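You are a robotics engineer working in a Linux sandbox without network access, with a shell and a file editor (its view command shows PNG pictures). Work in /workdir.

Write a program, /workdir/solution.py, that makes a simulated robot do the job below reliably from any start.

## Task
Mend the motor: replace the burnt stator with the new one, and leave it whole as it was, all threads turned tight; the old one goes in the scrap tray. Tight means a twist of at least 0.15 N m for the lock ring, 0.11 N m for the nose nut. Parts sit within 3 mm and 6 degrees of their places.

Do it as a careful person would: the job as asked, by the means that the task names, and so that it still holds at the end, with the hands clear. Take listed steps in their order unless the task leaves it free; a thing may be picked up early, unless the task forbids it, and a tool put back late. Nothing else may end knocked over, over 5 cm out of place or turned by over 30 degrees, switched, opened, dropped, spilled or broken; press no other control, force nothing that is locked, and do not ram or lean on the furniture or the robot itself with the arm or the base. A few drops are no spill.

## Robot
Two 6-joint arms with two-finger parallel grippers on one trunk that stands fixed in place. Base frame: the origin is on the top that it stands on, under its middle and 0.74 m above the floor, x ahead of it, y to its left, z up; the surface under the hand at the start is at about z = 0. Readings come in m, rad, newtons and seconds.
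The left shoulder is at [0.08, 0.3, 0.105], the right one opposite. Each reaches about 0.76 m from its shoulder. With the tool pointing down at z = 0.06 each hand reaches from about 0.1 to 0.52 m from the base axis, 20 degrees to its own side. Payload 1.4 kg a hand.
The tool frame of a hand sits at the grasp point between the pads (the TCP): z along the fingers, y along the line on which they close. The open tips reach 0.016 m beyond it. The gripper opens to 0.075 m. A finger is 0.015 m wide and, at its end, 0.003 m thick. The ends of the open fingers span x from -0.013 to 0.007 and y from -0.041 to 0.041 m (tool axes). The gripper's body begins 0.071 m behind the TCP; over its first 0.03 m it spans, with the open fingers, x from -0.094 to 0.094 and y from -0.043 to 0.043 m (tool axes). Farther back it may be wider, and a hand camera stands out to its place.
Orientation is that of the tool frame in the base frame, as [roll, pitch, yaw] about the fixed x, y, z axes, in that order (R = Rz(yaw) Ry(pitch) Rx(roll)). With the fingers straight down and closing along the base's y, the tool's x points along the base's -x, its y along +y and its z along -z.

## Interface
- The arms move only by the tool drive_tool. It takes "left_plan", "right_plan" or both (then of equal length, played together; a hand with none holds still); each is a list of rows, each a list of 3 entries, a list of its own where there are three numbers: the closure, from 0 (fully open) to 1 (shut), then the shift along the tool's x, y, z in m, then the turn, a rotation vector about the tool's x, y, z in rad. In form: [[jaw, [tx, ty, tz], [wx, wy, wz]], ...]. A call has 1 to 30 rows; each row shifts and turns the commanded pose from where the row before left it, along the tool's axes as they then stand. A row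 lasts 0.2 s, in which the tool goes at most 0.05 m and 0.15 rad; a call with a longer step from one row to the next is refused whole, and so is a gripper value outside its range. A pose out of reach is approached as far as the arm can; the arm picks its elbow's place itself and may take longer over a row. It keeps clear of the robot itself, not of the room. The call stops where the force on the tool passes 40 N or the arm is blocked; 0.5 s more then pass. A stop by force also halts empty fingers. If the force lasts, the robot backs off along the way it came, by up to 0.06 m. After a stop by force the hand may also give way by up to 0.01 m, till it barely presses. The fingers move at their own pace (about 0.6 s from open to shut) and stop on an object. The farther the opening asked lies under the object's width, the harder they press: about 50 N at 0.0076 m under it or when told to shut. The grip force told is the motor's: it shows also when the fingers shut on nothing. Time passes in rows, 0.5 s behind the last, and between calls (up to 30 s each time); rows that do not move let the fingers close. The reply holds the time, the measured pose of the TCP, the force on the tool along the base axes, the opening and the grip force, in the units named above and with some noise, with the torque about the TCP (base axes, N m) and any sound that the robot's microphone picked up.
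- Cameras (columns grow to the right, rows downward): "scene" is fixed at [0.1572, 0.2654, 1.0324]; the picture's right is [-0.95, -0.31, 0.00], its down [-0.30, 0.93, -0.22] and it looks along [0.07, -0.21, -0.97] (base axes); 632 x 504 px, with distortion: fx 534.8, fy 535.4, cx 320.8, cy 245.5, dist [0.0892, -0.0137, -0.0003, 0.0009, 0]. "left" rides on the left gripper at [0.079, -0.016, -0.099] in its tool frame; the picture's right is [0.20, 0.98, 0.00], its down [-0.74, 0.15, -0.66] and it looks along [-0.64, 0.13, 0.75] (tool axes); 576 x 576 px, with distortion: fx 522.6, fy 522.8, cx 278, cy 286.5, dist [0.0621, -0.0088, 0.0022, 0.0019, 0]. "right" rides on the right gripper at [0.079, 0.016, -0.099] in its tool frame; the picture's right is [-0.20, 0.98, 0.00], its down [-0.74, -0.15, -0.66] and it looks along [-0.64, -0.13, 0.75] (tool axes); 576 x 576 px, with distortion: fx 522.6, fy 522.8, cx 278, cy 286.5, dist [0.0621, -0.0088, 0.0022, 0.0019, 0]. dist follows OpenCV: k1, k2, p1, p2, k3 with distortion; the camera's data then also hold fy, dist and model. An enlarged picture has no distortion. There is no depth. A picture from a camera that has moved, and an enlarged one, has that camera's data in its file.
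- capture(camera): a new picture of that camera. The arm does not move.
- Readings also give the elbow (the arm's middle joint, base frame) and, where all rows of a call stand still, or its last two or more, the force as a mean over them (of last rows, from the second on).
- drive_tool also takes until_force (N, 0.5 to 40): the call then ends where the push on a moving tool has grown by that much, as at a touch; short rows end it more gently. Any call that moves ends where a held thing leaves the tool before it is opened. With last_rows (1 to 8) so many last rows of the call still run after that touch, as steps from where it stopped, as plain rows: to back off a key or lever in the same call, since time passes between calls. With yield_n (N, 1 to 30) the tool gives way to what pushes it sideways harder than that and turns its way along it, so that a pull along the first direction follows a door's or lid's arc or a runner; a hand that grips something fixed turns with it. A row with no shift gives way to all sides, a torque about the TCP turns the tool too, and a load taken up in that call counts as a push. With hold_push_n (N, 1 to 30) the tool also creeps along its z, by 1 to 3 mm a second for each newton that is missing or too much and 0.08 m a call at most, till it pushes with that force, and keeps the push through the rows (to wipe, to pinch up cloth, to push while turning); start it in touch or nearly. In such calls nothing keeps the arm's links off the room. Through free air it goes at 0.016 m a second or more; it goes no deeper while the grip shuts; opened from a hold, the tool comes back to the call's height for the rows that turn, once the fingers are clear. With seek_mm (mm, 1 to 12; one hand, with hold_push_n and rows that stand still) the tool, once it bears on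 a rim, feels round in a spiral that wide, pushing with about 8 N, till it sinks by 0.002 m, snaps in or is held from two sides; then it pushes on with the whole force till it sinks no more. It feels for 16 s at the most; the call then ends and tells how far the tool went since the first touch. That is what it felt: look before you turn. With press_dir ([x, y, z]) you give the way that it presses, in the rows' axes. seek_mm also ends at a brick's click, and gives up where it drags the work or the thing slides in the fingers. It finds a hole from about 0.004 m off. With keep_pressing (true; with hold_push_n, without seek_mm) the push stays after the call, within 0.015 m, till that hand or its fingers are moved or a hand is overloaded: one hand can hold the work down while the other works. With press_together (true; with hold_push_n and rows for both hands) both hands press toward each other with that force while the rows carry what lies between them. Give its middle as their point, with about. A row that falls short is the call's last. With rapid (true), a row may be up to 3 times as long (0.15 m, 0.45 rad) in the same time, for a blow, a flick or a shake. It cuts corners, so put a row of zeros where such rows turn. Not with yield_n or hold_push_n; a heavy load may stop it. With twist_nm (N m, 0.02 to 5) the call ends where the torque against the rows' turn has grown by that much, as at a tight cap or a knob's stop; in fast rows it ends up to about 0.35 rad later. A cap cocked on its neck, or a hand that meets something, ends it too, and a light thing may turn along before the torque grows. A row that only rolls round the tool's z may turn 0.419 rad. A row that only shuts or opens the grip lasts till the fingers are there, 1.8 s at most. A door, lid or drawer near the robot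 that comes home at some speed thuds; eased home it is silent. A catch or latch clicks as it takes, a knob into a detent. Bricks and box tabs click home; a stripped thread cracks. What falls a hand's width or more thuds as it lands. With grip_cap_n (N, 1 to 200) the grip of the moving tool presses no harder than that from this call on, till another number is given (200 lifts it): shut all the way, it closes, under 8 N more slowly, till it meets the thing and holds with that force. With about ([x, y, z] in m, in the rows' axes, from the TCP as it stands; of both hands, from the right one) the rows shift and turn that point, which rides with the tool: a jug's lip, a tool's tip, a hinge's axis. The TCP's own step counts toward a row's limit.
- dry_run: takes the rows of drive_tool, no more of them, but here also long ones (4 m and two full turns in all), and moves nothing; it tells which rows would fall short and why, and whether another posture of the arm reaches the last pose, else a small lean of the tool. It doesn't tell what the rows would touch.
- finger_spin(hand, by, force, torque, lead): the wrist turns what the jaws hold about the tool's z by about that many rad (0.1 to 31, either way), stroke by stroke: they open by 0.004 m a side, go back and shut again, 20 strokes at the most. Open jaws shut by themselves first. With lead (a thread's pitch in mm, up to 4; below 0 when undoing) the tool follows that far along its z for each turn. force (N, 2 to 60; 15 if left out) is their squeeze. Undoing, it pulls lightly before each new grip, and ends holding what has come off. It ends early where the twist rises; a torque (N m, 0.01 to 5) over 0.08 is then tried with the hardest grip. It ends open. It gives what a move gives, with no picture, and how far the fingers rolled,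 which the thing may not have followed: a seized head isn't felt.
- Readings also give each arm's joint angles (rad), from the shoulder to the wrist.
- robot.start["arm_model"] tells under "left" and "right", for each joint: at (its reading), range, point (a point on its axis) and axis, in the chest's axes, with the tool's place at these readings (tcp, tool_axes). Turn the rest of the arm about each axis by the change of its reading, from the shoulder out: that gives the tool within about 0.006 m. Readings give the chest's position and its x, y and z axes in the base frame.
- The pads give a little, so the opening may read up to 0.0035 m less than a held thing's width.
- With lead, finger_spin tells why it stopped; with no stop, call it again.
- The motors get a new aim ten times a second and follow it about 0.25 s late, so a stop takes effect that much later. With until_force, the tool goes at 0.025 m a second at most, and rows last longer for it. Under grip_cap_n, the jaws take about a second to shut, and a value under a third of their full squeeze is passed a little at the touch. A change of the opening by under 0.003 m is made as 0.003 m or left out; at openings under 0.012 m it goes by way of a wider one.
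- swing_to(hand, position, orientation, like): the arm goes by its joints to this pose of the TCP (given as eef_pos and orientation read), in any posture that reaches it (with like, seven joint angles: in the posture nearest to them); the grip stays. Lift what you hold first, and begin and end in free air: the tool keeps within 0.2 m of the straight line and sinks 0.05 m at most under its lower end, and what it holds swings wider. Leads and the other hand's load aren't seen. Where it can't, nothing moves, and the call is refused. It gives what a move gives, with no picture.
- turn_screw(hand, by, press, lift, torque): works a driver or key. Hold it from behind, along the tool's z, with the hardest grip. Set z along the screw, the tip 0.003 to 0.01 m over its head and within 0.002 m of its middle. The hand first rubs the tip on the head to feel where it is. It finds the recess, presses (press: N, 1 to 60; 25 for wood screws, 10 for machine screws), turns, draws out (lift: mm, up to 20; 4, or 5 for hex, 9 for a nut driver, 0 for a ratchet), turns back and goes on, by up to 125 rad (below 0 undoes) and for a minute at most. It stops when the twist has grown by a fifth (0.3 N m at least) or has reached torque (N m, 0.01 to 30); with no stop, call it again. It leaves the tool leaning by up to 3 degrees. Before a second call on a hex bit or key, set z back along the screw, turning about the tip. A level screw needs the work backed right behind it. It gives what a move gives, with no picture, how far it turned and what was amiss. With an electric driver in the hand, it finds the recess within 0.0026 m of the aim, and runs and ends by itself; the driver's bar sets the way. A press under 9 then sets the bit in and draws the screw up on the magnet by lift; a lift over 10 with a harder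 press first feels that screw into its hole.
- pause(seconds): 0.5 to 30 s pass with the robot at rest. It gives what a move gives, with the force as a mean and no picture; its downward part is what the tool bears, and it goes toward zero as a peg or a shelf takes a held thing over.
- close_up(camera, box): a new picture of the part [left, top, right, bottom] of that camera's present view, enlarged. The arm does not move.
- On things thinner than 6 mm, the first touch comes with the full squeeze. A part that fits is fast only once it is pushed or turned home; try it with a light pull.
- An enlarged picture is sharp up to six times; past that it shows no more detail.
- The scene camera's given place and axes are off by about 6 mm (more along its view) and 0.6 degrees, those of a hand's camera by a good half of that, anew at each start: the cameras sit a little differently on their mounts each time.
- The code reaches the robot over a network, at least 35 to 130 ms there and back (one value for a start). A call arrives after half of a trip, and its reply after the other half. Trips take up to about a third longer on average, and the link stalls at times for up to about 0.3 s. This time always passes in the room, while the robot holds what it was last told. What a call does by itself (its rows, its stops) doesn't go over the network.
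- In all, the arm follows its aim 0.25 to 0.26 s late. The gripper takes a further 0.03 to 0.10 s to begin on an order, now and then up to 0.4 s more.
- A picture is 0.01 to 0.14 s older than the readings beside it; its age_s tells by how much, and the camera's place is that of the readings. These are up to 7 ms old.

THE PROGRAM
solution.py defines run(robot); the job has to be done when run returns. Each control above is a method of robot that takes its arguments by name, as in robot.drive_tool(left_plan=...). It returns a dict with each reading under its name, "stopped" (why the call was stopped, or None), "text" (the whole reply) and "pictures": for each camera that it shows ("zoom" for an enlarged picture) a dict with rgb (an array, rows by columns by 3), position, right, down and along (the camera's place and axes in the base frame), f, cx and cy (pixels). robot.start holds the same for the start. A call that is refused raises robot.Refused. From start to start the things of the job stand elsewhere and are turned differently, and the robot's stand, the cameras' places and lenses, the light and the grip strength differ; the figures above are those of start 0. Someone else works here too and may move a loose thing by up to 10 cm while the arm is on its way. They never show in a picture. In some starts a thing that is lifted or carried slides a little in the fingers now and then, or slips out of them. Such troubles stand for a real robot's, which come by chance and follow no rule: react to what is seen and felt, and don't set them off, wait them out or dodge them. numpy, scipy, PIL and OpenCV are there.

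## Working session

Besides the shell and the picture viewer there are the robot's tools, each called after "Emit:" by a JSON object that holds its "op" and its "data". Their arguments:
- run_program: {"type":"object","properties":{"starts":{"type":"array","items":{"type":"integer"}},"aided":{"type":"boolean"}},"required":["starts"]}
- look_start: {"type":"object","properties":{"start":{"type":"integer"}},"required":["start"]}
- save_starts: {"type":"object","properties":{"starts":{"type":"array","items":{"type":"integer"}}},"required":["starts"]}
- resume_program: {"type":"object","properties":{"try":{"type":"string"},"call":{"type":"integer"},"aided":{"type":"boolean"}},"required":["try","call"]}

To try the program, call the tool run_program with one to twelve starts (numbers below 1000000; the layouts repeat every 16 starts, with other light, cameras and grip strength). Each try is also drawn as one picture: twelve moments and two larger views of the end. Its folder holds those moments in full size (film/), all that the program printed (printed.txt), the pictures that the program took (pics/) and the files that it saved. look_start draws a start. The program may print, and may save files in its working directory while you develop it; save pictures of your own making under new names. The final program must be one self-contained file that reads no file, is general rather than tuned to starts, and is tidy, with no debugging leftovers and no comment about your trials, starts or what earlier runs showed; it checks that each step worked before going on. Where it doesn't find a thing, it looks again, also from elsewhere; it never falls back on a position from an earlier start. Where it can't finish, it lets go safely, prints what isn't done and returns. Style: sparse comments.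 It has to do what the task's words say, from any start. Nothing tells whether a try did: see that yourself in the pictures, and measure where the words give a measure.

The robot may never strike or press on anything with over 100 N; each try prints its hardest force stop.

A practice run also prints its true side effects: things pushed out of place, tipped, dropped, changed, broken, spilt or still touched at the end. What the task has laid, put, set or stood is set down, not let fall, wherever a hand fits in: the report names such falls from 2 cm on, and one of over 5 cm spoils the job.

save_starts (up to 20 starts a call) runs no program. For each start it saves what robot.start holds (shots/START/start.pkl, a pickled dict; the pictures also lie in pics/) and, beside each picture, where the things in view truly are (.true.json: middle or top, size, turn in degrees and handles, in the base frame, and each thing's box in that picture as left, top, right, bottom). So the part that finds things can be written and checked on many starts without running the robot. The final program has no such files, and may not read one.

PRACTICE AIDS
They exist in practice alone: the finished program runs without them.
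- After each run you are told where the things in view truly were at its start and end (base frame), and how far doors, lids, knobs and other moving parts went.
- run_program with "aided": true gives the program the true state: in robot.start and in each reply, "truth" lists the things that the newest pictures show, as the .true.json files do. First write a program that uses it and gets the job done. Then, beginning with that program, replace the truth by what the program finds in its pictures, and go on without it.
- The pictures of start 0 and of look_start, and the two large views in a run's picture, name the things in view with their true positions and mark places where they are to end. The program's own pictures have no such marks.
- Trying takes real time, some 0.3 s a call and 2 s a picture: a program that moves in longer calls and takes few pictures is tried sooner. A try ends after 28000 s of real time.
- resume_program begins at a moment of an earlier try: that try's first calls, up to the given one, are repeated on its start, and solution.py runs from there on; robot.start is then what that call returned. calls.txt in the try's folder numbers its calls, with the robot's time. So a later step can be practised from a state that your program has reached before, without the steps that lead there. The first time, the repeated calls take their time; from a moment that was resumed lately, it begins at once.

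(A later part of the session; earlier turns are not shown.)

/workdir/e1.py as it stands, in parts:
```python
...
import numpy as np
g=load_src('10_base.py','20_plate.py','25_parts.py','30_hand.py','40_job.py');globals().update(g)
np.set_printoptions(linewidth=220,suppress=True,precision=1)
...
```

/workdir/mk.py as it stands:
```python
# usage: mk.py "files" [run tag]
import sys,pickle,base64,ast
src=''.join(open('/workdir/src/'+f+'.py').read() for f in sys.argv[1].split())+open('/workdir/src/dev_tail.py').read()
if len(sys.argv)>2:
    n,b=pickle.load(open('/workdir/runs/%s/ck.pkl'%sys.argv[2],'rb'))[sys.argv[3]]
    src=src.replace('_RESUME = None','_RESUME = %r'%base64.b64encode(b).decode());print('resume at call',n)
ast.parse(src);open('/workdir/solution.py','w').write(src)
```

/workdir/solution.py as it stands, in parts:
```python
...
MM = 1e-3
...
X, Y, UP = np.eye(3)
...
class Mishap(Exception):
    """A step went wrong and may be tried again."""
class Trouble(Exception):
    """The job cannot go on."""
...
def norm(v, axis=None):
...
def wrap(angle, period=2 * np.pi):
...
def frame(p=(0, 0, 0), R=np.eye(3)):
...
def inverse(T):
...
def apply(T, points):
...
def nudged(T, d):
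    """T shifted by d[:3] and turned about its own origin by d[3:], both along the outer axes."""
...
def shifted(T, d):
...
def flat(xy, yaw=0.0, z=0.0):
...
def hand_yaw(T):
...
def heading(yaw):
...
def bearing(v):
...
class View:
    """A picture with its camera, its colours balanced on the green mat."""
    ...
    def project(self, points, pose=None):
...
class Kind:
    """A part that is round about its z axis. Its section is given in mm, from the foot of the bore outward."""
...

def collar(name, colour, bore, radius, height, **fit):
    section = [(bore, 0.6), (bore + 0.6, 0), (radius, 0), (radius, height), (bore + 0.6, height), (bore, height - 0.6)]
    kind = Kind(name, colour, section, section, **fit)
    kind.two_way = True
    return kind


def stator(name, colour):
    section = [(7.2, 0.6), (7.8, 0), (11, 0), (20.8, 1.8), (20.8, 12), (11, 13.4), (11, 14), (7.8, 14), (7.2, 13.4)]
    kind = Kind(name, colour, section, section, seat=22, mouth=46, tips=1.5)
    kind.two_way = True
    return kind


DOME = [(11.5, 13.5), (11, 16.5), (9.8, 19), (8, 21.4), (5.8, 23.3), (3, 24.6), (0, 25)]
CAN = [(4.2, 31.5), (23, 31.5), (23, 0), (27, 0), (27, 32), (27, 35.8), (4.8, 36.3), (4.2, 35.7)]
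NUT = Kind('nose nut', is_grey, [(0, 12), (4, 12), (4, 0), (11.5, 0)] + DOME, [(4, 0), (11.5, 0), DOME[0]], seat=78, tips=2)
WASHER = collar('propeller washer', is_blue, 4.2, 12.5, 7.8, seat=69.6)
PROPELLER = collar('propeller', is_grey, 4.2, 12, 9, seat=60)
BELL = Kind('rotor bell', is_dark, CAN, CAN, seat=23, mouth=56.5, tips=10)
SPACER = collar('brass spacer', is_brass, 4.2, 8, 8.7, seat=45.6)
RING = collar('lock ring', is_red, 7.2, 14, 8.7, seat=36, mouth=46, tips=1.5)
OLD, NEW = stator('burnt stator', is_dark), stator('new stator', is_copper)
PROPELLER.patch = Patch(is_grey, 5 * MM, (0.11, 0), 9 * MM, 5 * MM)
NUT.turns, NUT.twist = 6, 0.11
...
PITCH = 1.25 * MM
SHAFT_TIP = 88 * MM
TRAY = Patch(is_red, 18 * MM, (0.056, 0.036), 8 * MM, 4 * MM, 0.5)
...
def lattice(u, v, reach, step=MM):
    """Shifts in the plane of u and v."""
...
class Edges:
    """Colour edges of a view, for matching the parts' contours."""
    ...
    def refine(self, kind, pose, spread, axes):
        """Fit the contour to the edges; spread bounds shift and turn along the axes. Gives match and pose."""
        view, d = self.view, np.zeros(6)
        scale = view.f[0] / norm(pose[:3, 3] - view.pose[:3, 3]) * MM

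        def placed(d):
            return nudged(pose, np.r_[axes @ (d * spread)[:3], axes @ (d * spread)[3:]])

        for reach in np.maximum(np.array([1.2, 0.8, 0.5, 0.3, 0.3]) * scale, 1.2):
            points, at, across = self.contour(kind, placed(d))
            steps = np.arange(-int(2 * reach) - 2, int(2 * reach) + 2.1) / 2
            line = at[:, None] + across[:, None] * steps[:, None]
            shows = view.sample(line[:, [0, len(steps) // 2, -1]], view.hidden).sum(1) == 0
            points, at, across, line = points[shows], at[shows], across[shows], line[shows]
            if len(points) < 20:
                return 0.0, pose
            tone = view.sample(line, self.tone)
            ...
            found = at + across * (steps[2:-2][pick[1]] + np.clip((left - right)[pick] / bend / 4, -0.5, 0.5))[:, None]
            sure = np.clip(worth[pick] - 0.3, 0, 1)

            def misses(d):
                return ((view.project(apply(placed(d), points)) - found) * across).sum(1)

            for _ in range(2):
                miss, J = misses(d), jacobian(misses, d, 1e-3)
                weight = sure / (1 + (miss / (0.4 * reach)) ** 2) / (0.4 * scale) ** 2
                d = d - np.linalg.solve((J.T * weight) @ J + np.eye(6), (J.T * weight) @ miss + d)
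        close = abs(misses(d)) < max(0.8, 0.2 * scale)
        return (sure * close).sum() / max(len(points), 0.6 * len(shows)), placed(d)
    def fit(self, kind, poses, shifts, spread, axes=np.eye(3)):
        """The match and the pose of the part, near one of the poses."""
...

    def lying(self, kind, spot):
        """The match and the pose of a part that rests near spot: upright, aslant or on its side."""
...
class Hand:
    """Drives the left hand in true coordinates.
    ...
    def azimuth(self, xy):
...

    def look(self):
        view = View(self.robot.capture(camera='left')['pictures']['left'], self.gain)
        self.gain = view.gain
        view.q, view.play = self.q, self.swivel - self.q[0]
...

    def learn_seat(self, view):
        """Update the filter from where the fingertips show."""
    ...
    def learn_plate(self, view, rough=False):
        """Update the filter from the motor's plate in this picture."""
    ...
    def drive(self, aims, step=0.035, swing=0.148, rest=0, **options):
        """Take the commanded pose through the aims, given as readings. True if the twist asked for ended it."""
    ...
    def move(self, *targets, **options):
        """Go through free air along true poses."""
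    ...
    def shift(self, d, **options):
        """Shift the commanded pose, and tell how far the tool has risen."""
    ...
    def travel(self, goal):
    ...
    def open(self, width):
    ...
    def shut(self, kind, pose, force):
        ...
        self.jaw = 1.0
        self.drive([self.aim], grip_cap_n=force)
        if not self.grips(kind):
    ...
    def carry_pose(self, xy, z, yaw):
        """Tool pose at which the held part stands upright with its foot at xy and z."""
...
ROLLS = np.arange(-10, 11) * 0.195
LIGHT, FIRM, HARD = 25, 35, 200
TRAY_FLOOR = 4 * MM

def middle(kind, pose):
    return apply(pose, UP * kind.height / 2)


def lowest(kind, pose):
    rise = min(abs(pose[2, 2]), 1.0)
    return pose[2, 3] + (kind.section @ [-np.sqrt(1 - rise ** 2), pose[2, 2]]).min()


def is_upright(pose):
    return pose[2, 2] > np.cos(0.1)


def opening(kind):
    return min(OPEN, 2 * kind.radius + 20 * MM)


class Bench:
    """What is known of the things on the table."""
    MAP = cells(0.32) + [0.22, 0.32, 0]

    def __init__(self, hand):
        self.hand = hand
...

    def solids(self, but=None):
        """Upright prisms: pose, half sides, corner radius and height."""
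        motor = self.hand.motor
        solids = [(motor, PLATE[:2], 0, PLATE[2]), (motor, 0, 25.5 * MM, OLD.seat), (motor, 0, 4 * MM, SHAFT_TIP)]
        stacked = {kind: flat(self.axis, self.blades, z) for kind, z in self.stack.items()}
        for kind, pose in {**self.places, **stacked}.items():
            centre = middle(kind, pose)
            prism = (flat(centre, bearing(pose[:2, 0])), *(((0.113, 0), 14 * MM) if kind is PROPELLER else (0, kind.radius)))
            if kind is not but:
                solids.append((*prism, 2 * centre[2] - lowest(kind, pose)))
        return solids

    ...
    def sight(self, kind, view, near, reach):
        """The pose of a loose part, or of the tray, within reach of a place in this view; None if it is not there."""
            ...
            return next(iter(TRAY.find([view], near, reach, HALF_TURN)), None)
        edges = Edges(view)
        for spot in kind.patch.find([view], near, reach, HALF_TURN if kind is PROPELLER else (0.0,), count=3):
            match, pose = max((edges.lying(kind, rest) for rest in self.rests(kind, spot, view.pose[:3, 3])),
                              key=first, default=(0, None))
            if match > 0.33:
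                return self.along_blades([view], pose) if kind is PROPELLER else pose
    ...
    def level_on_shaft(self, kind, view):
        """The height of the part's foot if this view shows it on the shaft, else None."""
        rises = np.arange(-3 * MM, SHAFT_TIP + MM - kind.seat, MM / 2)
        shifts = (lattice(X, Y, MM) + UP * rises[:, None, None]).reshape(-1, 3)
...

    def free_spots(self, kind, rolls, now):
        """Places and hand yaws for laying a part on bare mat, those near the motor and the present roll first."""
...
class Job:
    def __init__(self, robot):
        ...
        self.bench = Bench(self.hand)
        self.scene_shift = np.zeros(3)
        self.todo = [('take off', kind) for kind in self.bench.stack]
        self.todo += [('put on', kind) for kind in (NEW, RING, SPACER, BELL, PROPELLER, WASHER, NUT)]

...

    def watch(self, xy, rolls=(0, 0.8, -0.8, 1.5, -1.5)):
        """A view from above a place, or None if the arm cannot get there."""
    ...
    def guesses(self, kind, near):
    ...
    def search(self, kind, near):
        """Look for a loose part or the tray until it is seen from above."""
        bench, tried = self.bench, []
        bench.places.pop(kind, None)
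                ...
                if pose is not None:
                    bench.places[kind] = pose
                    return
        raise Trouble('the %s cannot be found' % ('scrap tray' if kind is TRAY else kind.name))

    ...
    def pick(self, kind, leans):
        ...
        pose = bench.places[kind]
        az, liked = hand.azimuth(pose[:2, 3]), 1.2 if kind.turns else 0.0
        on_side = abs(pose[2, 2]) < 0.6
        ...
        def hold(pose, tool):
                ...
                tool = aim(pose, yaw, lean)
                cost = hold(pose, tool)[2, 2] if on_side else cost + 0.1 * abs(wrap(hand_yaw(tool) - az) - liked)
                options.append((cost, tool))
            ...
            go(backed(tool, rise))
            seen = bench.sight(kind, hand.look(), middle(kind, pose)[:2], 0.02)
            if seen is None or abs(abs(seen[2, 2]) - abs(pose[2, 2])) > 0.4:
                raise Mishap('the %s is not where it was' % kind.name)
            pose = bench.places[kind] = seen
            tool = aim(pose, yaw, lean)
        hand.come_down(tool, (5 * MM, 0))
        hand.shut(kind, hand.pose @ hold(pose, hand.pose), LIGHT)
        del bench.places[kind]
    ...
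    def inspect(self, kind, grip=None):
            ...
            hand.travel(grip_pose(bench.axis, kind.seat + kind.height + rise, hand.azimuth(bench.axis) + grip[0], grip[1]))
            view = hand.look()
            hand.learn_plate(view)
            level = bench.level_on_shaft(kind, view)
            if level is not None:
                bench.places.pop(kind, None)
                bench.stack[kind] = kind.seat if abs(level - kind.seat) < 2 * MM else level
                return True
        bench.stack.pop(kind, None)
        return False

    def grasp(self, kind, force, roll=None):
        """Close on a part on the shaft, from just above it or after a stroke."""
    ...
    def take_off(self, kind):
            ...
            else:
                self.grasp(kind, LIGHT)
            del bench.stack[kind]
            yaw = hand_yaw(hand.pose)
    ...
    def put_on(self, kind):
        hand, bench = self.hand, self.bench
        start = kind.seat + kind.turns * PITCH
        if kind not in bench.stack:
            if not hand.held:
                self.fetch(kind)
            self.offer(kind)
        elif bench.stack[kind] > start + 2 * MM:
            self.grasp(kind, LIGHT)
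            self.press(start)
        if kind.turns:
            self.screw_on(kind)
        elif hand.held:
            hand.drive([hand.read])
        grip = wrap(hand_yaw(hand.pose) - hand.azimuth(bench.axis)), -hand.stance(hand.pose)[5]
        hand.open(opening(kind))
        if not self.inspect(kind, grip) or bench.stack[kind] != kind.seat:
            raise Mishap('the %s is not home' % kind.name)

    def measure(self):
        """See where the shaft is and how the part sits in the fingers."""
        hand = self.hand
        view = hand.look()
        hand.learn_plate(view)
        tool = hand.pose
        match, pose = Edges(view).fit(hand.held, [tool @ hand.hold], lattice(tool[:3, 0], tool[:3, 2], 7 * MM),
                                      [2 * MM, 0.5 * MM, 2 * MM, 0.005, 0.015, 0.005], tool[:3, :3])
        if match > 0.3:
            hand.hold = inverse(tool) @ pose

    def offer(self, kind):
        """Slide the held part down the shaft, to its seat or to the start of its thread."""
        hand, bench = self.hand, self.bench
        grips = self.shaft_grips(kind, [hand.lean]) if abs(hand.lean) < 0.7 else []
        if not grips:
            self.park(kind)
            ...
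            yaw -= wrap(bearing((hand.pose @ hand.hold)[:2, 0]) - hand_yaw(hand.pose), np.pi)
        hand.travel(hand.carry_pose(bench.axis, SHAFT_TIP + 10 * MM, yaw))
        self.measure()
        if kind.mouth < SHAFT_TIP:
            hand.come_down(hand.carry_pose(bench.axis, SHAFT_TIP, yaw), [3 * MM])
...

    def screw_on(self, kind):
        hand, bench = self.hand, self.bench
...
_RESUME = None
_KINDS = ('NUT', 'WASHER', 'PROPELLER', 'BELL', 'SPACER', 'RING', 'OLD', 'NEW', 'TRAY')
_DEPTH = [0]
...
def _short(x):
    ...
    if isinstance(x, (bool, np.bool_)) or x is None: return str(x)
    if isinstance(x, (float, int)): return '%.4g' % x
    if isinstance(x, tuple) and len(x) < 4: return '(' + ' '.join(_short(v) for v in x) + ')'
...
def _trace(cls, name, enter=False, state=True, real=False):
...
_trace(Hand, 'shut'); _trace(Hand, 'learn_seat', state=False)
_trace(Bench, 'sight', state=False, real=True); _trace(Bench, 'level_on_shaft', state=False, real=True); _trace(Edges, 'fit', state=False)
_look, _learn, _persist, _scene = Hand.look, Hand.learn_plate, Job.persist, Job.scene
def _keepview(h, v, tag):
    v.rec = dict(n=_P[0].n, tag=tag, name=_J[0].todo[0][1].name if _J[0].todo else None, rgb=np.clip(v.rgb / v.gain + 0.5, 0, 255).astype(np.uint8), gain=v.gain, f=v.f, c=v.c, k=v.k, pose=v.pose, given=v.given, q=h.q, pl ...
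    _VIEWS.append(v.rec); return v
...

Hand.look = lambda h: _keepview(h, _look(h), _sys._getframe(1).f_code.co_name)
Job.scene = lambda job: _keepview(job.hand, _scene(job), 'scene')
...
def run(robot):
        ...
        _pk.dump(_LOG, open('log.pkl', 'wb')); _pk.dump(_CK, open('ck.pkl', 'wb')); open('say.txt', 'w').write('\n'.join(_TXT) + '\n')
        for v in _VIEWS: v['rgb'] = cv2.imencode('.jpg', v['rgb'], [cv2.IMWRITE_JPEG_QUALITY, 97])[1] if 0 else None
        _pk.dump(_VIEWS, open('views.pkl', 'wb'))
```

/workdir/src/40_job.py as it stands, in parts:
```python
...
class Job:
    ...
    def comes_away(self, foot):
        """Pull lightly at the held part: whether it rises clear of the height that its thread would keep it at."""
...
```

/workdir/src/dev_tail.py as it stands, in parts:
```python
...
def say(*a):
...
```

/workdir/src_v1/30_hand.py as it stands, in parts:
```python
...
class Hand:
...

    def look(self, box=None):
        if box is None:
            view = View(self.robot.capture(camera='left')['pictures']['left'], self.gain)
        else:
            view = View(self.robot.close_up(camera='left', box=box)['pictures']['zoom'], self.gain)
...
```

```bash
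cd /workdir && cp -r src src_v2 && python3 - <<'E'
def sub(p,*pairs):
    s=open(p).read()
    for a,b in zip(pairs[::2],pairs[1::2]):
        if isinstance(a,tuple):
            i=s.index(a[0]);j=s.index(a[1],i);s=s[:i]+b+s[j:]
        else:
            assert s.count(a)==1,(s.count(a),a);s=s.replace(a,b)
    open(p,'w').write(s)
open('ed.py','w').write('''def sub(p,*pairs):
    p='/workdir/src/'+p+'.py';s=open(p).read()
    for a,b in zip(pairs[::2],pairs[1::2]):
        if isinstance(a,tuple):
            i=s.index(a[0]);j=s.index(a[1],i) if a[1] else len(s);s=s[:i]+b+s[j:]
        else:
            assert s.count(a)==1,(s.count(a),a);s=s.replace(a,b)
    open(p,'w').write(s)
''')
E
python3 - <<'E'
import sys;sys.path.insert(0,'/workdir')
from ed import sub
sub('25_parts',
('def collar(','def stator('),'''def collar(name, colour, bore, radius, height, chamfer=0.8, **fit):
    half = np.array([(bore, chamfer), (bore + chamfer, 0), (radius - 0.3, 0), (radius, 0.3)])
    section = np.vstack([half, half[::-1] * [1, -1] + [0, height]])
    kind = Kind(name, colour, section, section, **fit)
    kind.two_way = True
    return kind


''',
"[(7.2, 0.6), (7.8, 0), (11, 0), (20.8, 1.8), (20.8, 12), (11, 13.4), (11, 14), (7.8, 14), (7.2, 13.4)]",
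"[(7.25, 0.8), (8.05, 0), (10.5, 0), (20.8, 1.8), (20.8, 12), (10.5, 13.4), (10.5, 14), (8.05, 14), (7.25, 13.2)]",
"(4.8, 36.3), (4.2, 35.7)]","(5.05, 36.3), (4.25, 35.5)]",
"4.2, 12.5, 7.8, seat=69.6)","4.25, 12.5, 8, seat=70)",
"4.2, 12, 9, seat=60)","4.25, 12, 10, seat=60)",
"4.2, 8, 8.7, seat=45.6)","4.25, 8, 8, seat=46)",
"7.2, 14, 8.7, seat=36","7.75, 14, 8, chamfer=1, seat=36",
"        for reach in np.maximum(np.array([1.2, 0.8, 0.5, 0.3, 0.3]) * scale, 1.2):",
"        for reach in (4, 3, 2, 1.5, 1.5):",
"""        scale = view.f[0] / norm(pose[:3, 3] - view.pose[:3, 3]) * MM

""","\n",
"/ (0.4 * scale) ** 2","/ 1.5 ** 2",
"max(0.8, 0.2 * scale)","1",
"    def lying(self",'''    def sharpen(self, kind, pose, spread, axes=np.eye(3)):
        """The match and the pose of a part whose place in this enlarged picture is nearly known."""
        ray = (middle(kind, pose) - self.view.pose[:3, 3]) / norm(middle(kind, pose) - self.view.pose[:3, 3])
        shifts = lattice(*self.view.pose[:3, :2].T, 0.8 * MM, 0.2 * MM) + ray * np.arange(-5, 6)[:, None, None] * MM
        return self.fit(kind, [pose], shifts.reshape(-1, 3), spread, axes)

    def lying(self''',
"def collar(",'''def middle(kind, pose):
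    return apply(pose, UP * kind.height / 2)


def lowest(kind, pose):
    rise = min(abs(pose[2, 2]), 1.0)
    return pose[2, 3] + (kind.section @ [-np.sqrt(1 - rise ** 2), pose[2, 2]]).min()


def covered(view, kind, pose):
    """The pixels that a part at this pose takes up."""
    out = np.c_[heading(np.arange(0, 6.2, 0.3)).T, np.zeros(21)]
    corners = view.project(apply(pose, np.vstack([out * r + UP * z for r, z in kind.section])))
    return cv2.fillConvexPoly(np.zeros(view.hidden.shape, np.uint8), cv2.convexHull(corners.astype(np.int32)), 1) > 0


def colour_share(view, kind, pose):
    inside = covered(view, kind, pose) & ~view.hidden
    return kind.colour(view.rgb[inside]).sum() / (inside.sum() + 1)


def collar(''',
"PROPELLER.patch =","BASE = collar('base', is_dark, 7, 25.5, 22, seat=0)\nPROPELLER.patch =",
)
sub('30_hand',
("    def look(self):","        self.gain = view.gain"),'''    def look(self, box=None):
        reply = self.robot.close_up(camera='left', box=box) if box else self.robot.capture(camera='left')
        view = View(reply['pictures']['zoom' if box else 'left'], self.gain)
''',
"    def learn_seat(",'''    def zoom(self, view, kind, pose):
        """An enlarged picture of a part that shows in this view."""
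        centre = middle(kind, pose)
        half = np.clip((np.hypot(kind.radius, kind.height / 2) + 3 * MM) * view.f[0] / norm(centre - view.pose[:3, 3]), 60, 250)
        at = np.clip(view.project(centre), half, view.size - half)
        return self.look(np.r_[at - half, at + half].astype(int).tolist())

    def learn_seat(''',
"self.drive([self.aim], grip_cap_n=force)","self.drive([shifted(self.aim, UP * (self.read - self.aim)[2, 3])], grip_cap_n=force)",
)
sub('40_job',
("def middle(kind","def is_upright"),"",
"""        stacked = {kind: flat(self.axis, self.blades, z) for kind, z in self.stack.items()}
        for kind, pose in {**self.places, **stacked}.items():
            centre = middle(kind, pose)
            prism = (flat(centre, bearing(pose[:2, 0])), *(((0.113, 0), 14 * MM) if kind is PROPELLER else (0, kind.radius)))
            if kind is not but:
                solids.append((*prism, 2 * centre[2] - lowest(kind, pose)))
""","""        for kind, pose in self.things(but):
            centre = middle(kind, pose)
            outline = ((0.113, 0), 14 * MM) if kind is PROPELLER else (0, kind.radius)
            solids.append((flat(centre, bearing(pose[:2, 0])), *outline, 2 * centre[2] - lowest(kind, pose)))
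""",
"(motor, 0, 25.5 * MM, OLD.seat), ","",
"    def solids(self",'''    def things(self, but):
        stacked = {kind: flat(self.axis, self.blades, z) for kind, z in {BASE: 0, **self.stack}.items()}
        return [(kind, pose) for kind, pose in {**self.places, **stacked}.items() if kind is not but]

    def solids(self''',
"""        edges = Edges(view)
        for spot in""","""        for other, pose in self.things(kind):
            view.hidden |= covered(view, other, pose)
        edges = Edges(view)
        for spot in""",
"            if match > 0.33:","            if match > 0.33 and colour_share(view, kind, pose) > 0.15:",
("        rises = np.arange(-3 * MM, SHAFT","    def free_spots"),'''        rises = UP * np.arange(-2 * MM, SHAFT_TIP + MM - kind.seat, MM / 3)[:, None]
        match, pose = Edges(view).fit(kind, [flat(self.axis, 0, kind.seat)], rises, [0.2 * MM, 0.2 * MM, MM] + [0.005] * 3)
        return pose[2, 3] if match > 0.25 and colour_share(view, kind, pose) > 0.15 else None

''',
"        self.scene_shift = np.zeros(3)\n","        self.scene_shift = np.zeros(3)\n        self.yaws = {}\n",
"az, liked = hand.azimuth(pose[:2, 3]), 1.2 if kind.turns else 0.0","az = hand.azimuth(pose[:2, 3])",
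"0.1 * abs(wrap(hand_yaw(tool) - az) - liked)","0.1 * abs(wrap(hand_yaw(tool) - self.yaws.get(kind, az)))",
"""            seen = bench.sight(kind, hand.look(), middle(kind, pose)[:2], 0.02)
            if seen is None or abs(abs(seen[2, 2]) - abs(pose[2, 2])) > 0.4:
                raise Mishap('the %s is not where it was' % kind.name)
            pose = bench.places[kind] = seen
""","""            view = hand.look()
            seen = bench.sight(kind, view, middle(kind, pose)[:2], 0.02)
            if seen is None or abs(abs(seen[2, 2]) - abs(pose[2, 2])) > 0.4:
                raise Mishap('the %s is not where it was' % kind.name)
            if rise < 0.02:
                match, sharp = Edges(hand.zoom(view, kind, seen)).sharpen(kind, seen, [2 * MM] * 3 + [0.01] * 3)
                seen = sharp if match > 0.3 else seen
            pose = bench.places[kind] = seen
""",
"hand.pose @ hold(pose, hand.pose), LIGHT)","hand.pose @ hold(pose, hand.pose), FIRM)",
"        bench.places[kind] = pose\n        hand.move(backed","        bench.places[kind], self.yaws[kind] = pose, hand_yaw(tool)\n        hand.move(backed",
"kind.seat if abs(level - kind.seat) < 2 * MM else level","kind.seat if level < kind.seat + 2 * MM else level",
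("    def measure(self):","    def offer("),'''    def measure(self):
        """See where the shaft is and how the part sits in the fingers."""
        hand, kind = self.hand, self.hand.held
        view = hand.look()
        hand.learn_plate(view)
        tool, edges = hand.pose, Edges(view)
        pose, centre = tool @ hand.hold, frame(UP * kind.height / 2)
        shifts, spread = lattice(tool[:3, 0], tool[:3, 2], 7 * MM, 0.7 * MM), [2 * MM, MM, 2 * MM, 0.01, 0.03, 0.01]
        pivoted = [nudged(pose @ centre, np.r_[0, 0, 0, tool[:3, 1] * a]) @ inverse(centre) for a in np.arange(-1.5, 1.6, 0.12)]
        same, other = (edges.fit(kind, poses, shifts, spread, tool[:3, :3]) for poses in ([pose], pivoted))
        pose = other[1] if other[0] > 1.25 * same[0] else same[1]
        match, pose = Edges(hand.zoom(view, kind, pose)).sharpen(kind, pose, spread, tool[:3, :3])
        if match > 0.3:
            hand.hold = inverse(tool) @ pose

''',
("        start = kind.seat + kind.turns * PITCH\n        if start < kind.mouth - 9","    def screw_on("),'''        start = kind.seat + kind.turns * PITCH
        self.press(start)
        self.measure()
        if hand.foot > start + 3 * MM or norm((hand.pose @ hand.hold)[:2, 3] - bench.axis) > 3 * MM:
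            raise Mishap('the %s is not on the shaft' % kind.name)
        bench.stack[kind] = start

    def press(self, z):
        """Ease the held part down the shaft to height z; where it catches, feel round for the way in."""
        hand, radii = self.hand, [2.5 * MM, 4 * MM, 5.5 * MM]
        while hand.foot > z + MM:
            before = hand.foot
            step = np.clip(before - z + 5 * MM, 8 * MM, 11 * MM)
            hand.shift(UP * ((hand.read - hand.aim)[2, 3] - step), step=0.006)
            if hand.foot > max(before - 3 * MM, z + MM):
                if not radii:
                    raise Mishap('the %s does not go down the shaft' % hand.held.name)
                circle = np.c_[heading(np.linspace(0, 2 * np.pi, 11)).T, np.zeros(11)] * radii.pop(0)
                hand.drive([shifted(hand.aim, d) for d in circle] + [hand.aim], step=0.003)
                if hand.foot < z + 2.5 * MM:
                    return

''',
"""        hand.travel(hand.carry_pose(bench.axis, SHAFT_TIP + 10 * MM, yaw))
        self.measure()
""","""        lean = hand.lean
        hand.travel(hand.carry_pose(bench.axis, SHAFT_TIP + 10 * MM, yaw))
        self.measure()
        if abs(hand.lean - lean) > 0.1:
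            raise Mishap('the %s has turned in the fingers' % kind.name)
""",
"            self.grasp(kind, LIGHT)\n            self.press(start)","            self.grasp(kind, FIRM)\n            self.press(start)",
"                self.grasp(kind, LIGHT)\n","                self.grasp(kind, FIRM)\n",
"LIGHT, FIRM, HARD = 25, 35, 200","FIRM, HARD = 35, 200",
("        bench, tried = self.bench, []","        raise Trouble('the %s cannot be found'"),'''        bench = self.bench
        bench.places.pop(kind, None)
        for rolls in ((0, 0.8, -0.8, 1.5, -1.5), (1.5, 0.8, -0.8), (-1.5, -0.8, 0.8)):
            tried = []
            for guess in self.guesses(kind, near):
                if all(norm(guess - xy) > 15 * MM for xy in tried):
                    tried.append(guess)
                    view = self.watch(guess, rolls)
                    pose = view and bench.sight(kind, view, guess, 0.12)
                    if pose is not None and kind is TRAY:
                        bench.tray = pose
                        return
                    if pose is not None:
                        bench.places[kind] = pose
                        return
''',
"def watch(self, xy, rolls=(0, 0.8, -0.8, 1.5, -1.5)):","def watch(self, xy, rolls):",
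)
sub('dev_tail',
"'OLD', 'NEW', 'TRAY')","'OLD', 'NEW', 'TRAY', 'BASE')",
"_trace(Edges, 'fit', state=False)","_trace(Edges, 'sharpen', state=False)",
"Hand.look = lambda h: _keepview(h, _look(h), _sys._getframe(1).f_code.co_name)","""Hand.look = lambda h, box=None: _keepview(h, _look(h, box), _sys._getframe(1).f_code.co_name if not box else 'zoom_' + _sys._getframe(2).f_code.co_name)
_zoom = Hand.zoom


def _zoom2(h, view, kind, pose):
    v = _zoom(h, view, kind, pose); v.rec['part'] = pose; return v


Hand.zoom = _zoom2""",
"rgb=np.clip(v.rgb / v.gain + 0.5, 0, 255).astype(np.uint8), ","",
"        for v in _VIEWS: v['rgb'] = cv2.imencode('.jpg', v['rgb'], [cv2.IMWRITE_JPEG_QUALITY, 97])[1] if 0 else None\n","",
"isinstance(x, (float, int))","isinstance(x, (float, int, np.floating))",
)
E
cat > src/exp9.py <<'E'


_park0, _scrap0, _lev0 = Job.park, Job.scrap, Bench.level_on_shaft


def _probe(job):
    if job.todo[0][0] == 'take off':
        job.measure()


def _lev(b, kind, view):
    r = _lev0(b, kind, view)
    if r is not None: b.hand.zoom(view, kind, flat(b.axis, 0, r))
    return r


Job.park = lambda job, kind: (_probe(job), _park0(job, kind))[1]
Job.scrap = lambda job, kind: (_probe(job), _scrap0(job, kind))[1]
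Bench.level_on_shaft = _lev
E
python3 mk.py "10_base 20_plate 25_parts 30_hand 40_job exp9"; python3 -m pyflakes solution.py 2>&1 | head; python3 e1.py 020_start19 | cut -c1-14,64-
```

```text
python3.13: No module named pyflakes
37 nose nut  00.76 [-0.   0.   0.1] 
127 er washer  0.69 [ 0.  -0.  -1.5] 
141 propeller  0.50 [-0.   0.  -0.6] 
157 otor bell  0.70 [-0.  -0.  -0.1] 
173 ss spacer  0.53 [-0.   0.  -0.4] 
179 ss spacer  0.56 [ 0.   0.  -0.4] 
181 ss spacer  0.57 [-0.   0.  -0.4] 
187 ss spacer  0.58 [-0.  -0.  -0.3] 
189 ss spacer  0.57 [ 0.   0.  -0.4] 
205 lock ring  0.72 [-0.   0.   0.2] 
212 lock ring  0.69 [-0.  0.  0.]    
214 lock ring  0.68 [-0.  -0.   0.1] 
266 nt stator  0.47 [ 0.  0. -1.]    
312 ew stator  0.44 [-0.  -0.  -1.9] 
385 lock ring  0.69 [-0.  -0.   0.1] 
406 ss spacer  0.57 [-0.   0.  -1.5] 
409 ss spacer  0.50 [-0.   0.  -1.7] 
412 ss spacer  0.53 [-0.   0.  -1.6] 
415 ss spacer  0.49 [-0.  0. -1.]    
418 ss spacer  0.58 [ 0.   0.  -1.8] 
442 otor bell  0.54 [ 0.   0.  -0.1] 
463 propeller  0.70 [ 0.  -0.  -0.2] 
483 er washer  0.70 [ 0.   0.  -1.7] 
583 nose nut   0.79 [-0.   0.   0.5] 
586 nose nut   0.80 [-0. -0.  0.]    
608 nose nut   0.76 [-0.  -0.   0.2] 
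```

Emit:
{"op": "run_program", "data": {"starts": [0,1,23,30,22,8], "aided": true}}

```text
start 0: the program ran to its end; ended at 301 s after 242 calls; force stops 0; side effects: none; picture: runs/021_start0/film.png
truly, at the start (base frame, m): new stator middle [0.19, 0.178, 0.007], turned 155.0 degrees; rotor bell middle [0.325, 0.099, 0.041], turned -135.0 degrees; long propeller middle [0.325, 0.099, 0.065], turned -135.0 degrees; propeller washer middle [0.325, 0.099, 0.074], turned -135.0 degrees; nose nut middle [0.325, 0.099, 0.091], turned -135.0 degrees; burnt stator middle [0.325, 0.099, 0.029], turned -135.0 degrees; scrap tray top [0.168, -0.098, 0.004], turned -47.0 degrees; scrap tray middle [0.168, -0.098, 0.013], turned -47.0 degrees; leaflet middle [0.558, -0.138, 0.133], turned -121.0 degrees
truly, at the end (base frame, m): new stator middle [0.19, 0.178, 0.007], turned 155.0 degrees; brass spacer middle [0.325, 0.099, 0.05], turned -135.0 degrees; rotor bell middle [0.315, 0.424, 0.018], turned -72.0 degrees; long propeller middle [0.419, 0.285, 0.005], turned -73.0 degrees; propeller washer middle [0.354, 0.247, 0.004], turned -87.0 degrees; lock ring middle [0.325, 0.099, 0.04], turned -135.0 degrees; nose nut middle [0.266, 0.179, 0.013], turned -43.0 degrees; burnt stator middle [0.325, 0.099, 0.029], turned -135.0 degrees; scrap tray top [0.168, -0.098, 0.004], turned -47.0 degrees; scrap tray middle [0.168, -0.098, 0.013], turned -47.0 degrees; leaflet middle [0.558, -0.138, 0.133], turned -121.0 degrees
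Stopped: the rotor bell is not where it was. Not done: take off the rotor bell, take off the brass spacer, take off the lock ring, take off the burnt stator, put on the new stator, put on the lock ring, put on the brass spacer, put on the rotor bell, put on the propeller, put on the propeller washer, put on the nose nut.

start 1: the program ran to its end; ended at 255 s after 212 calls; force stops 0; side effects: none; picture: runs/021_start1/film.png
truly, at the start (base frame, m): new stator middle [0.186, 0.123, 0.007], turned 135.0 degrees; rotor bell middle [0.396, 0.17, 0.041], turned -135.0 degrees; long propeller middle [0.396, 0.17, 0.065], turned -135.0 degrees; propeller washer middle [0.396, 0.17, 0.074], turned -135.0 degrees; nose nut middle [0.396, 0.17, 0.091], turned -135.0 degrees; burnt stator middle [0.396, 0.17, 0.029], turned -135.0 degrees; scrap tray top [0.326, -0.001, 0.004], turned -147.0 degrees; scrap tray middle [0.326, -0.001, 0.013], turned -147.0 degrees; leaflet middle [0.638, -0.055, 0.133], turned -121.0 degrees
truly, at the end (base frame, m): new stator middle [0.186, 0.123, 0.007], turned 135.0 degrees; rotor bell middle [0.396, 0.17, 0.041], turned -135.0 degrees; long propeller middle [0.396, 0.17, 0.065], turned -134.0 degrees; propeller washer middle [0.361, 0.3, 0.004], turned -112.0 degrees; nose nut middle [0.311, 0.229, 0.013], turned -65.0 degrees; burnt stator middle [0.396, 0.17, 0.029], turned -135.0 degrees; scrap tray top [0.326, -0.001, 0.004], turned -147.0 degrees; scrap tray middle [0.326, -0.001, 0.013], turned -147.0 degrees; leaflet middle [0.638, -0.055, 0.133], turned -121.0 degrees
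Stopped: the propeller washer is not where it was. Not done: take off the propeller washer, take off the propeller, take off the rotor bell, take off the brass spacer, take off the lock ring, take off the burnt stator, put on the new stator, put on the lock ring, put on the brass spacer, put on the rotor bell, put on the propeller, put on the propeller washer, put on the nose nut.

start 23: the program ran to its end; ended at 461 s after 379 calls; force stops 0; side effects: none; picture: runs/021_start23/film.png
truly, at the start (base frame, m): new stator middle [0.433, -0.046, 0.007], turned 9.0 degrees; rotor bell middle [0.45, 0.09, 0.041], turned 180.0 degrees; long propeller middle [0.45, 0.09, 0.065], turned -180.0 degrees; propeller washer middle [0.45, 0.09, 0.074], turned -180.0 degrees; nose nut middle [0.45, 0.09, 0.091], turned 180.0 degrees; burnt stator middle [0.45, 0.09, 0.029], turned -180.0 degrees; scrap tray top [0.22, 0.01, 0.004], turned -180.0 degrees; leaflet middle [0.557, -0.281, 0.133], turned -175.0 degrees; scrap tray middle [0.22, 0.01, 0.013], turned -180.0 degrees
truly, at the end (base frame, m): new stator middle [0.433, -0.046, 0.007], turned 9.0 degrees; brass spacer middle [0.326, 0.087, 0.005], turned 155.0 degrees; rotor bell middle [0.235, 0.138, 0.018], turned 165.0 degrees; long propeller middle [0.355, 0.243, 0.005], turned -167.0 degrees; propeller washer middle [0.317, 0.147, 0.004], turned 152.0 degrees; nose nut middle [0.381, 0.188, 0.013], turned -49.0 degrees; burnt stator middle [0.22, 0.012, 0.011], turned 136.0 degrees; scrap tray top [0.22, 0.01, 0.004], turned -180.0 degrees; leaflet middle [0.557, -0.281, 0.133], turned -175.0 degrees; scrap tray middle [0.22, 0.01, 0.013], turned -180.0 degrees
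Stopped: the new stator is not where it was. Not done: put on the new stator, put on the lock ring, put on the brass spacer, put on the rotor bell, put on the propeller, put on the propeller washer, put on the nose nut.

start 30: the program ran to its end; ended at 1091 s after 953 calls; force stops 0; side effects: none; picture: runs/021_start30/film.png
truly, at the start (base frame, m): new stator middle [0.071, 0.055, 0.007], turned 179.0 degrees; rotor bell middle [0.325, 0.17, 0.041], turned -135.0 degrees; long propeller middle [0.325, 0.17, 0.065], turned -135.0 degrees; propeller washer middle [0.325, 0.17, 0.074], turned -135.0 degrees; nose nut middle [0.325, 0.17, 0.091], turned -135.0 degrees; scrap tray top [0.219, -0.049, 0.004], turned -135.0 degrees; scrap tray middle [0.219, -0.049, 0.013], turned -135.0 degrees; leaflet middle [0.603, 0.03, 0.133], turned -148.0 degrees
truly, at the end (base frame, m): new stator middle [0.325, 0.17, 0.029], turned 140.0 degrees; rotor bell middle [0.325, 0.17, 0.041], turned -136.0 degrees; long propeller middle [0.325, 0.169, 0.065], turned -134.0 degrees; propeller washer middle [0.325, 0.17, 0.074], turned -142.0 degrees; lock ring middle [0.325, 0.17, 0.04], turned 71.0 degrees; nose nut middle [0.325, 0.17, 0.091], turned -74.0 degrees; burnt stator middle [0.219, -0.052, 0.011], turned -152.0 degrees; scrap tray top [0.219, -0.049, 0.004], turned -135.0 degrees; scrap tray middle [0.219, -0.049, 0.013], turned -135.0 degrees; leaflet middle [0.603, 0.03, 0.133], turned -148.0 degrees

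start 22: the program ran to its end; ended at 669 s after 639 calls; force stops 0; side effects: none; picture: runs/021_start22/film.png
truly, at the start (base frame, m): new stator middle [0.269, 0.049, 0.007], turned 134.0 degrees; rotor bell middle [0.255, 0.17, 0.041], turned -135.0 degrees; long propeller middle [0.255, 0.17, 0.065], turned -135.0 degrees; propeller washer middle [0.255, 0.17, 0.074], turned -135.0 degrees; nose nut middle [0.255, 0.17, 0.091], turned -135.0 degrees; burnt stator middle [0.255, 0.17, 0.029], turned -135.0 degrees; scrap tray top [0.13, 0.092, 0.004], turned 126.0 degrees; leaflet middle [0.568, 0.04, 0.133], turned -120.0 degrees; scrap tray middle [0.13, 0.092, 0.013], turned 126.0 degrees
truly, at the end (base frame, m): new stator middle [0.269, 0.049, 0.007], turned 134.0 degrees; rotor bell middle [0.255, 0.17, 0.041], turned -120.0 degrees; long propeller middle [0.254, 0.169, 0.065], turned -161.0 degrees; propeller washer middle [0.331, 0.311, 0.004], turned -28.0 degrees; nose nut middle [0.333, 0.311, 0.021], turned -11.0 degrees; burnt stator middle [0.255, 0.17, 0.029], turned -135.0 degrees; scrap tray top [0.13, 0.092, 0.004], turned 126.0 degrees; scrap tray middle [0.13, 0.092, 0.013], turned 126.0 degrees; leaflet middle [0.568, 0.04, 0.133], turned -120.0 degrees
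Stopped: the propeller washer cannot be found. Not done: take off the propeller washer, take off the propeller, take off the rotor bell, take off the brass spacer, take off the lock ring, take off the burnt stator, put on the new stator, put on the lock ring, put on the brass spacer, put on the rotor bell, put on the propeller, put on the propeller washer, put on the nose nut.

start 8: the program ran to its end; ended at 258 s after 200 calls; force stops 0; side effects: none; picture: runs/021_start8/film.png
truly, at the start (base frame, m): new stator middle [0.188, 0.022, 0.007], turned -106.0 degrees; rotor bell middle [0.325, 0.099, 0.041], turned -135.0 degrees; long propeller middle [0.325, 0.099, 0.065], turned -135.0 degrees; propeller washer middle [0.325, 0.099, 0.074], turned -135.0 degrees; nose nut middle [0.325, 0.099, 0.091], turned -135.0 degrees; burnt stator middle [0.325, 0.099, 0.029], turned -135.0 degrees; scrap tray top [0.219, -0.12, 0.004], turned -135.0 degrees; scrap tray middle [0.219, -0.12, 0.013], turned -135.0 degrees; leaflet middle [0.579, -0.121, 0.133], turned -137.0 degrees
truly, at the end (base frame, m): new stator middle [0.188, 0.022, 0.007], turned -106.0 degrees; rotor bell middle [0.325, 0.099, 0.041], turned -135.0 degrees; long propeller middle [0.253, 0.225, 0.005], turned -139.0 degrees; propeller washer middle [0.351, 0.234, 0.004], turned -99.0 degrees; lock ring middle [0.325, 0.099, 0.04], turned -135.0 degrees; nose nut middle [0.236, 0.163, 0.013], turned -42.0 degrees; burnt stator middle [0.325, 0.099, 0.029], turned -135.0 degrees; scrap tray top [0.219, -0.12, 0.004], turned -135.0 degrees; scrap tray middle [0.219, -0.12, 0.013], turned -135.0 degrees; leaflet middle [0.579, -0.121, 0.133], turned -137.0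 degrees
Stopped: the propeller washer is not where it was. Not done: take off the propeller washer, take off the propeller, take off the rotor bell, take off the brass spacer, take off the lock ring, take off the burnt stator, put on the new stator, put on the lock ring, put on the brass spacer, put on the rotor bell, put on the propeller, put on the propeller washer, put on the nose nut.
```

```bash
cd /workdir; cat > sy.sh <<'E'
#!/bin/bash
# sy.sh run from to
grep -v 'twirl\|comes_away(.*False\|learn_seat\|dry_run' runs/$1/say.txt | awk -v a=${2:-0} -v b=${3:-9999} '{n=substr($1,2)+0; if(n>=a&&n<=b)print}' | sed 's/ tilt 0//g;s/ -> None |/ |/;s/  */ /g' | cut -c1-${W:-190}
E
chmod +x sy.sh; ./sy.sh 021_start0 160 190; echo; ./sy.sh 021_start1 115 150;echo;  ./sy.sh 021_start22 108 185;  echo; ./sy.sh 021_start8 120 160
```

```text
#164 t237 sight(propeller . [418.4 279.5] 0.02) -> T[419.2 280. -2.5] yaw 107 {[0.419, 0.285] z0.0 yaw -73.0 n164}
#164 t237 set_down(propeller T[418.6 279.6 18. ] yaw -72 0.044) | tcp[ 88.9 187.9 42.4] r1.94 l0.00 w43.9 tw0.00 
#164 t237 take_off(bell)
#169 t247 level_on_shaft(bell .) -> 0.02203 {[0.325, 0.099] z0.023 yaw -134.0 n169}
#172 t251 shut(bell T[326.8 93.9 23. ] yaw -37 35) | tcp[ 0.1 -0.5 48.1] r0.01 l-0.00 w53.1 foot[-0.2 -0.2 23. ] hold[ 0.3 0. 25.1] -0.2 tw0.01 
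#173 t253 park(bell)
#175 t253 sharpen(bell T[327.4 94.6 93.4] yaw -37 . .) -> (0.5323 T[327.5 95. 93.7] yaw -37) 
#175 t253 measure() | tcp[ 1.4 -0.4 119.3] r0.00 l-0.01 w52.8 foot[ 0.4 1.2 93.7] hold[ 1.6 0.7 25.6] -0.5 tw0.01 
#184 t263 sight(bell . [313.9 418.2] 0.02) -> None {[0.315, 0.424] z0.0 yaw -72.0 n184}
#184 t263 ** Mishap in set_down(bell T[316.4 416.8 25.6] yaw -155 0.074): the rotor bell did not stay where it was put | tcp[-12.6 324.5 49. ] r-0.01 l-0.01 w73.9 tw0.01
#184 t263 recover(bell)
#185 t264 search(bell [313.9 418.4])
#188 t266 sight(bell . [313.9 418.4] 0.12) -> T[314.3 419.3 -3.4] yaw -0 {[0.315, 0.424] z0.0 yaw -72.0 n188}
#188 t266 take_off(bell)
#188 t266 pick(bell .)

#117 t178 shut(nut T[397. 171.9 85. ] yaw -133 200) | tcp[ 0.3 -0.4 103.8] r-1.95 l-0.00 w21.2 foot[ 0.5 -0.4 85. ] hold[ 0.1 0. 18.8] -0.2 tw0.01 
#119 t185 comes_away(0.08573) -> True | tcp[ -0.6 -0.9 113.8] r1.95 l0.00 w20.9 foot[-0.8 -0.9 95. ] hold[ 0.1 0. 18.8] -0.2 tw0.00 
#120 t187 park(nut)
#122 t187 sharpen(nut T[397.8 175.1 94.2] tilt 1 yaw 91 . .) -> (0.6704 T[398.5 173.1 97. ] tilt 2 yaw 91) 
#122 t187 measure() | tcp[ 0.8 -1.1 116.2] r1.96 l0.00 w20.9 foot[ 1.9 0.8 97. ] hold[-1.8 -1.3 19.2] 1.6 tw0.05 
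#130 t194 sight(nut . [310.7 231.6] 0.02) -> T[309.6 232.2 -0.4] yaw 0 {[0.311, 0.229] z0.0 yaw -65.0 n130}
#130 t194 set_down(nut T[309.6 228.1 19.3] tilt 2 yaw -84 0.043) | tcp[-88.6 57.3 46.9] r1.96 l0.04 w43.0 tw0.00 
#130 t194 take_off(washer)
#132 t199 plate True [ 0.5 0.8 0.9 0. -0.1 0. ] [396.8 172.4 44.8]
#133 t199 level_on_shaft(washer .) -> 0.06856 {[0.396, 0.17] z0.07 yaw -135.0 n133}
#136 t203 shut(washer T[396.8 172.4 70. ] yaw -20 35) | tcp[-0.9 -1.4 85.5] r0.01 l-0.00 w22.5 foot[-0.6 -1.5 70. ] hold[-0.4 0. 15.5] -0.2 tw0.05 
#137 t204 park(washer)
#139 t204 sharpen(washer T[397.3 172. 91.1] yaw -20 . .) -> (0.7748 T[396.4 172.6 92.3] yaw -20) 
#139 t204 measure() | tcp[ -0.6 0.1 108.3] r0.00 l-0.01 w22.5 foot[-0.4 0.2 92.3] hold[-0.3 0.1 16. ] -0.2 tw-0.05 
#148 t213 sight(washer . [359.9 302.7] 0.02) -> None {[0.361, 0.3] z0.0 yaw -112.0 n148}
#148 t213 ** Mishap in set_down(washer T[359.7 302.8 16. ] yaw -179 0.045): the propeller washer did not stay where it was put | tcp[-37.5 130.1 44.9] r-0.00 l-0.01 w45.5 tw-0.06
#148 t213 recover(washer)
#149 t214 search(washer [359.9 302.7])

#112 t173 plate False [0. 0. 0. 0. 0. 0.] [260.6 160.7 47.6]
#114 t176 shut(nut T[260.6 160.7 84.9] yaw -146 200) | tcp[ -5.2 4.6 102.6] r-1.95 l0.00 w22.1 foot[-3.9 5.9 85.1] hold[ 1.8 0. 17.5] 0.1 tw-0.03 
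#116 t183 comes_away(0.08588) -> True | tcp[ -5.8 3.1 113.7] r1.94 l-0.00 w22.1 foot[-6.5 1.5 96.2] hold[ 1.8 0. 17.5] 0.1 tw-0.03 
#117 t184 park(nut)
#118 t184 plate False [0. 0. 0. 0. 0. 0.] [260.6 160.7 47.6]
#119 t184 sharpen(nut T[257.1 172.2 95.3] tilt 24 yaw 75 . .) -> (0.4494 T[257.7 174.4 91.5] tilt 23 yaw 75) 
#119 t184 measure() | tcp[ -5.6 3.1 116.2] r1.93 l0.00 w22.1 foot[-2.9 13.6 91.5] hold[-10.9 -0.5 24.7] -23.3 tw0.02 
#126 t191 sight(nut . [383.6 133.4] 0.02) -> T[385.3 137. 4.4] yaw 0 {[0.382, 0.125] z0.008 yaw -58.0 n126}
#126 t191 set_down(nut T[378.6 133.7 27.3] tilt 23 yaw -118 0.043) | tcp[128. -18. 62.3] r1.50 l-0.40 w42.9 tw0.07 
#126 t191 take_off(washer)
#128 t196 level_on_shaft(washer .) -> None {[0.378, 0.119] z0.0 yaw -102.0 n128}
#130 t197 level_on_shaft(washer .) -> None {[0.378, 0.119] z0.0 yaw -102.0 n130}
#130 t197 ** Mishap in take_off(washer): the propeller washer is not on the shaft | tcp[ 0.3 1.4 111.7] r-0.01 l-0.01 w42.9 tw0.04
#130 t197 recover(washer)
#133 t199 level_on_shaft(washer .) -> None {[0.378, 0.119] z0.0 yaw -102.0 n133}
#135 t200 level_on_shaft(washer .) -> None {[0.378, 0.119] z0.0 yaw -102.0 n135}
#135 t200 search(washer [260.5 161.5])
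#138 t202 sight(washer . [260.5 161.5] 0.12) -> T[382.6 112.5 2. ] yaw -0 {[0.378, 0.119] z0.0 yaw -102.0 n138}
#138 t202 take_off(washer)
#138 t202 pick(washer .)
#141 t205 sight(washer . [382.6 112.5] 0.02) -> None {[0.378, 0.119] z0.0 yaw -102.0 n141}
#141 t205 ** Mishap in pick(washer .): the propeller washer is not where it was | tcp[123.5 -45. 67.7] r-0.79 l0.01 w46.0 tw0.02
#141 t205 recover(washer)
#142 t206 search(washer [382.6 112.5])
#145 t208 sight(washer . [382.6 112.5] 0.12) -> None {[0.378, 0.119] z0.0 yaw -102.0 n145}
#167 t223 sight(washer . [398. 89.8] 0.12) -> T[394.9 119.2 -2.2] yaw -0 {[0.378, 0.119] z0.0 yaw -102.0 n167}
#167 t223 take_off(washer)
#167 t223 pick(washer .)
#170 t226 sight(washer . [394.9 119.2] 0.02) -> T[385.8 119.8 -0.6] yaw -0 {[0.378, 0.119] z0.0 yaw -102.0 n170}
#172 t227 sight(washer . [385.8 119.8] 0.02) -> T[384.3 119.8 -1.2] yaw 0 {[0.378, 0.119] z0.0 yaw -102.0 n172}
#173 t227 sharpen(washer T[384.3 119.8 -1.2] yaw 0 .) -> (0.4115 T[384.6 119.2 -2.1] yaw -0) 
#176 t231 ** Mishap in shut(washer T[384.6 119.2 -2.1] yaw -0 35): the fingers missed the propeller washer | tcp[123.8 -40.9 23.4] r-0.38 l0.00 w10.4 tw-0.06
#176 t231 recover(washer)
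#177 t232 search(washer [384.6 119.2])
#180 t234 sight(washer . [384.6 119.2] 0.12) -> None {[0.367, 0.124] z0.0 yaw -72.0 n180}

#128 t192 sight(nut . [237.3 170.2] 0.02) -> T[235.3 168.4 1.5] yaw -0 {[0.236, 0.164] z0.0 yaw -43.0 n128}
#128 t192 set_down(nut T[239.8 172.6 19.7] tilt 3 yaw -104 0.043) | tcp[-87.7 65.8 43.4] r1.98 l0.05 w43.3 tw-0.04 
#128 t192 take_off(washer)
#131 t196 level_on_shaft(washer .) -> 0.06882 {[0.325, 0.099] z0.07 yaw -135.0 n131}
#134 t200 shut(washer T[324.2 104.4 70. ] yaw -36 35) | tcp[ 0.3 -0.8 86.7] r0.01 l-0.00 w23.5 foot[-0.3 -0.4 70. ] hold[ 0.7 0. 16.7] -0.2 tw0.01 
#135 t201 park(washer)
#136 t201 plate True [ 0.4 -1.1 -0.4 -0. -0. -0.2] [324. 104.3 44.7]
#137 t201 sharpen(washer T[323.5 104.4 95.2] tilt 1 yaw -36 . .) -> (0.288 T[321.8 104.2 97.2] tilt 1 yaw -36) 
#137 t201 measure() | tcp[ 0. -1. 112.5] r0.01 l-0.01 w23.5 foot[-0.6 -0.5 95.9] hold[ 0.7 0. 16.7] -0.2 tw0.01 
#140 t206 ** Mishap in set_down(washer T[268.1 226.4 16.7] yaw 161 0.045): something lies in the way | tcp[-57.2 119.9 36.9] r0.02 l0.00 w23.1 foot[-57.8 120. 20.2] hold[ 0.7 0. 16.7] -0.2 t
#140 t206 recover(washer)
#140 t206 take_off(washer)
#140 t206 park(washer)
#142 t206 sharpen(washer T[265.9 224.5 22.3] tilt 1 yaw -19 . .) -> (0.929 T[266. 224.4 22.4] tilt 2 yaw -19) 
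#142 t206 measure() | tcp[-57.1 120.1 37.9] r0.01 l0.01 w23.1 foot[-57.9 120.3 22.4] hold[ 0.9 0. 15.5] 1.0 tw0.03 
#149 t214 sight(washer . [352.5 238.9] 0.02) -> None {[0.351, 0.234] z0.0 yaw -99.0 n149}
#149 t214 ** Mishap in set_down(washer T[354.7 240.4 16.1] tilt 1 yaw -169 0.045): the propeller washer did not stay where it was put | tcp[ 26.5 130.9 39.2] r0.42 l0.01 w45.4 tw0.03
#149 t214 recover(washer)
#150 t215 search(washer [352.6 238.8])
#153 t217 sight(washer . [352.6 238.8] 0.12) -> T[350.1 240.4 -1.6] yaw 0 {[0.351, 0.234] z0.0 yaw -99.0 n153}
#153 t217 take_off(washer)
#153 t217 pick(washer .)
#156 t219 sight(washer . [350.1 240.4] 0.02) -> None {[0.351, 0.234] z0.0 yaw -99.0 n156}
#156 t219 ** Mishap in pick(washer .): the propeller washer is not where it was | tcp[ 26.7 135.8 64.5] r0.39 l0.01 w45.4 tw-0.03
#156 t219 recover(washer)
#157 t220 search(washer [350.1 240.4])
#160 t222 sight(washer . [350.1 240.4] 0.12) -> T[349.1 240.1 0.7] yaw 0 {[0.351, 0.234] z0.0 yaw -99.0 n160}
#160 t222 take_off(washer)
#160 t222 pick(washer .)
```

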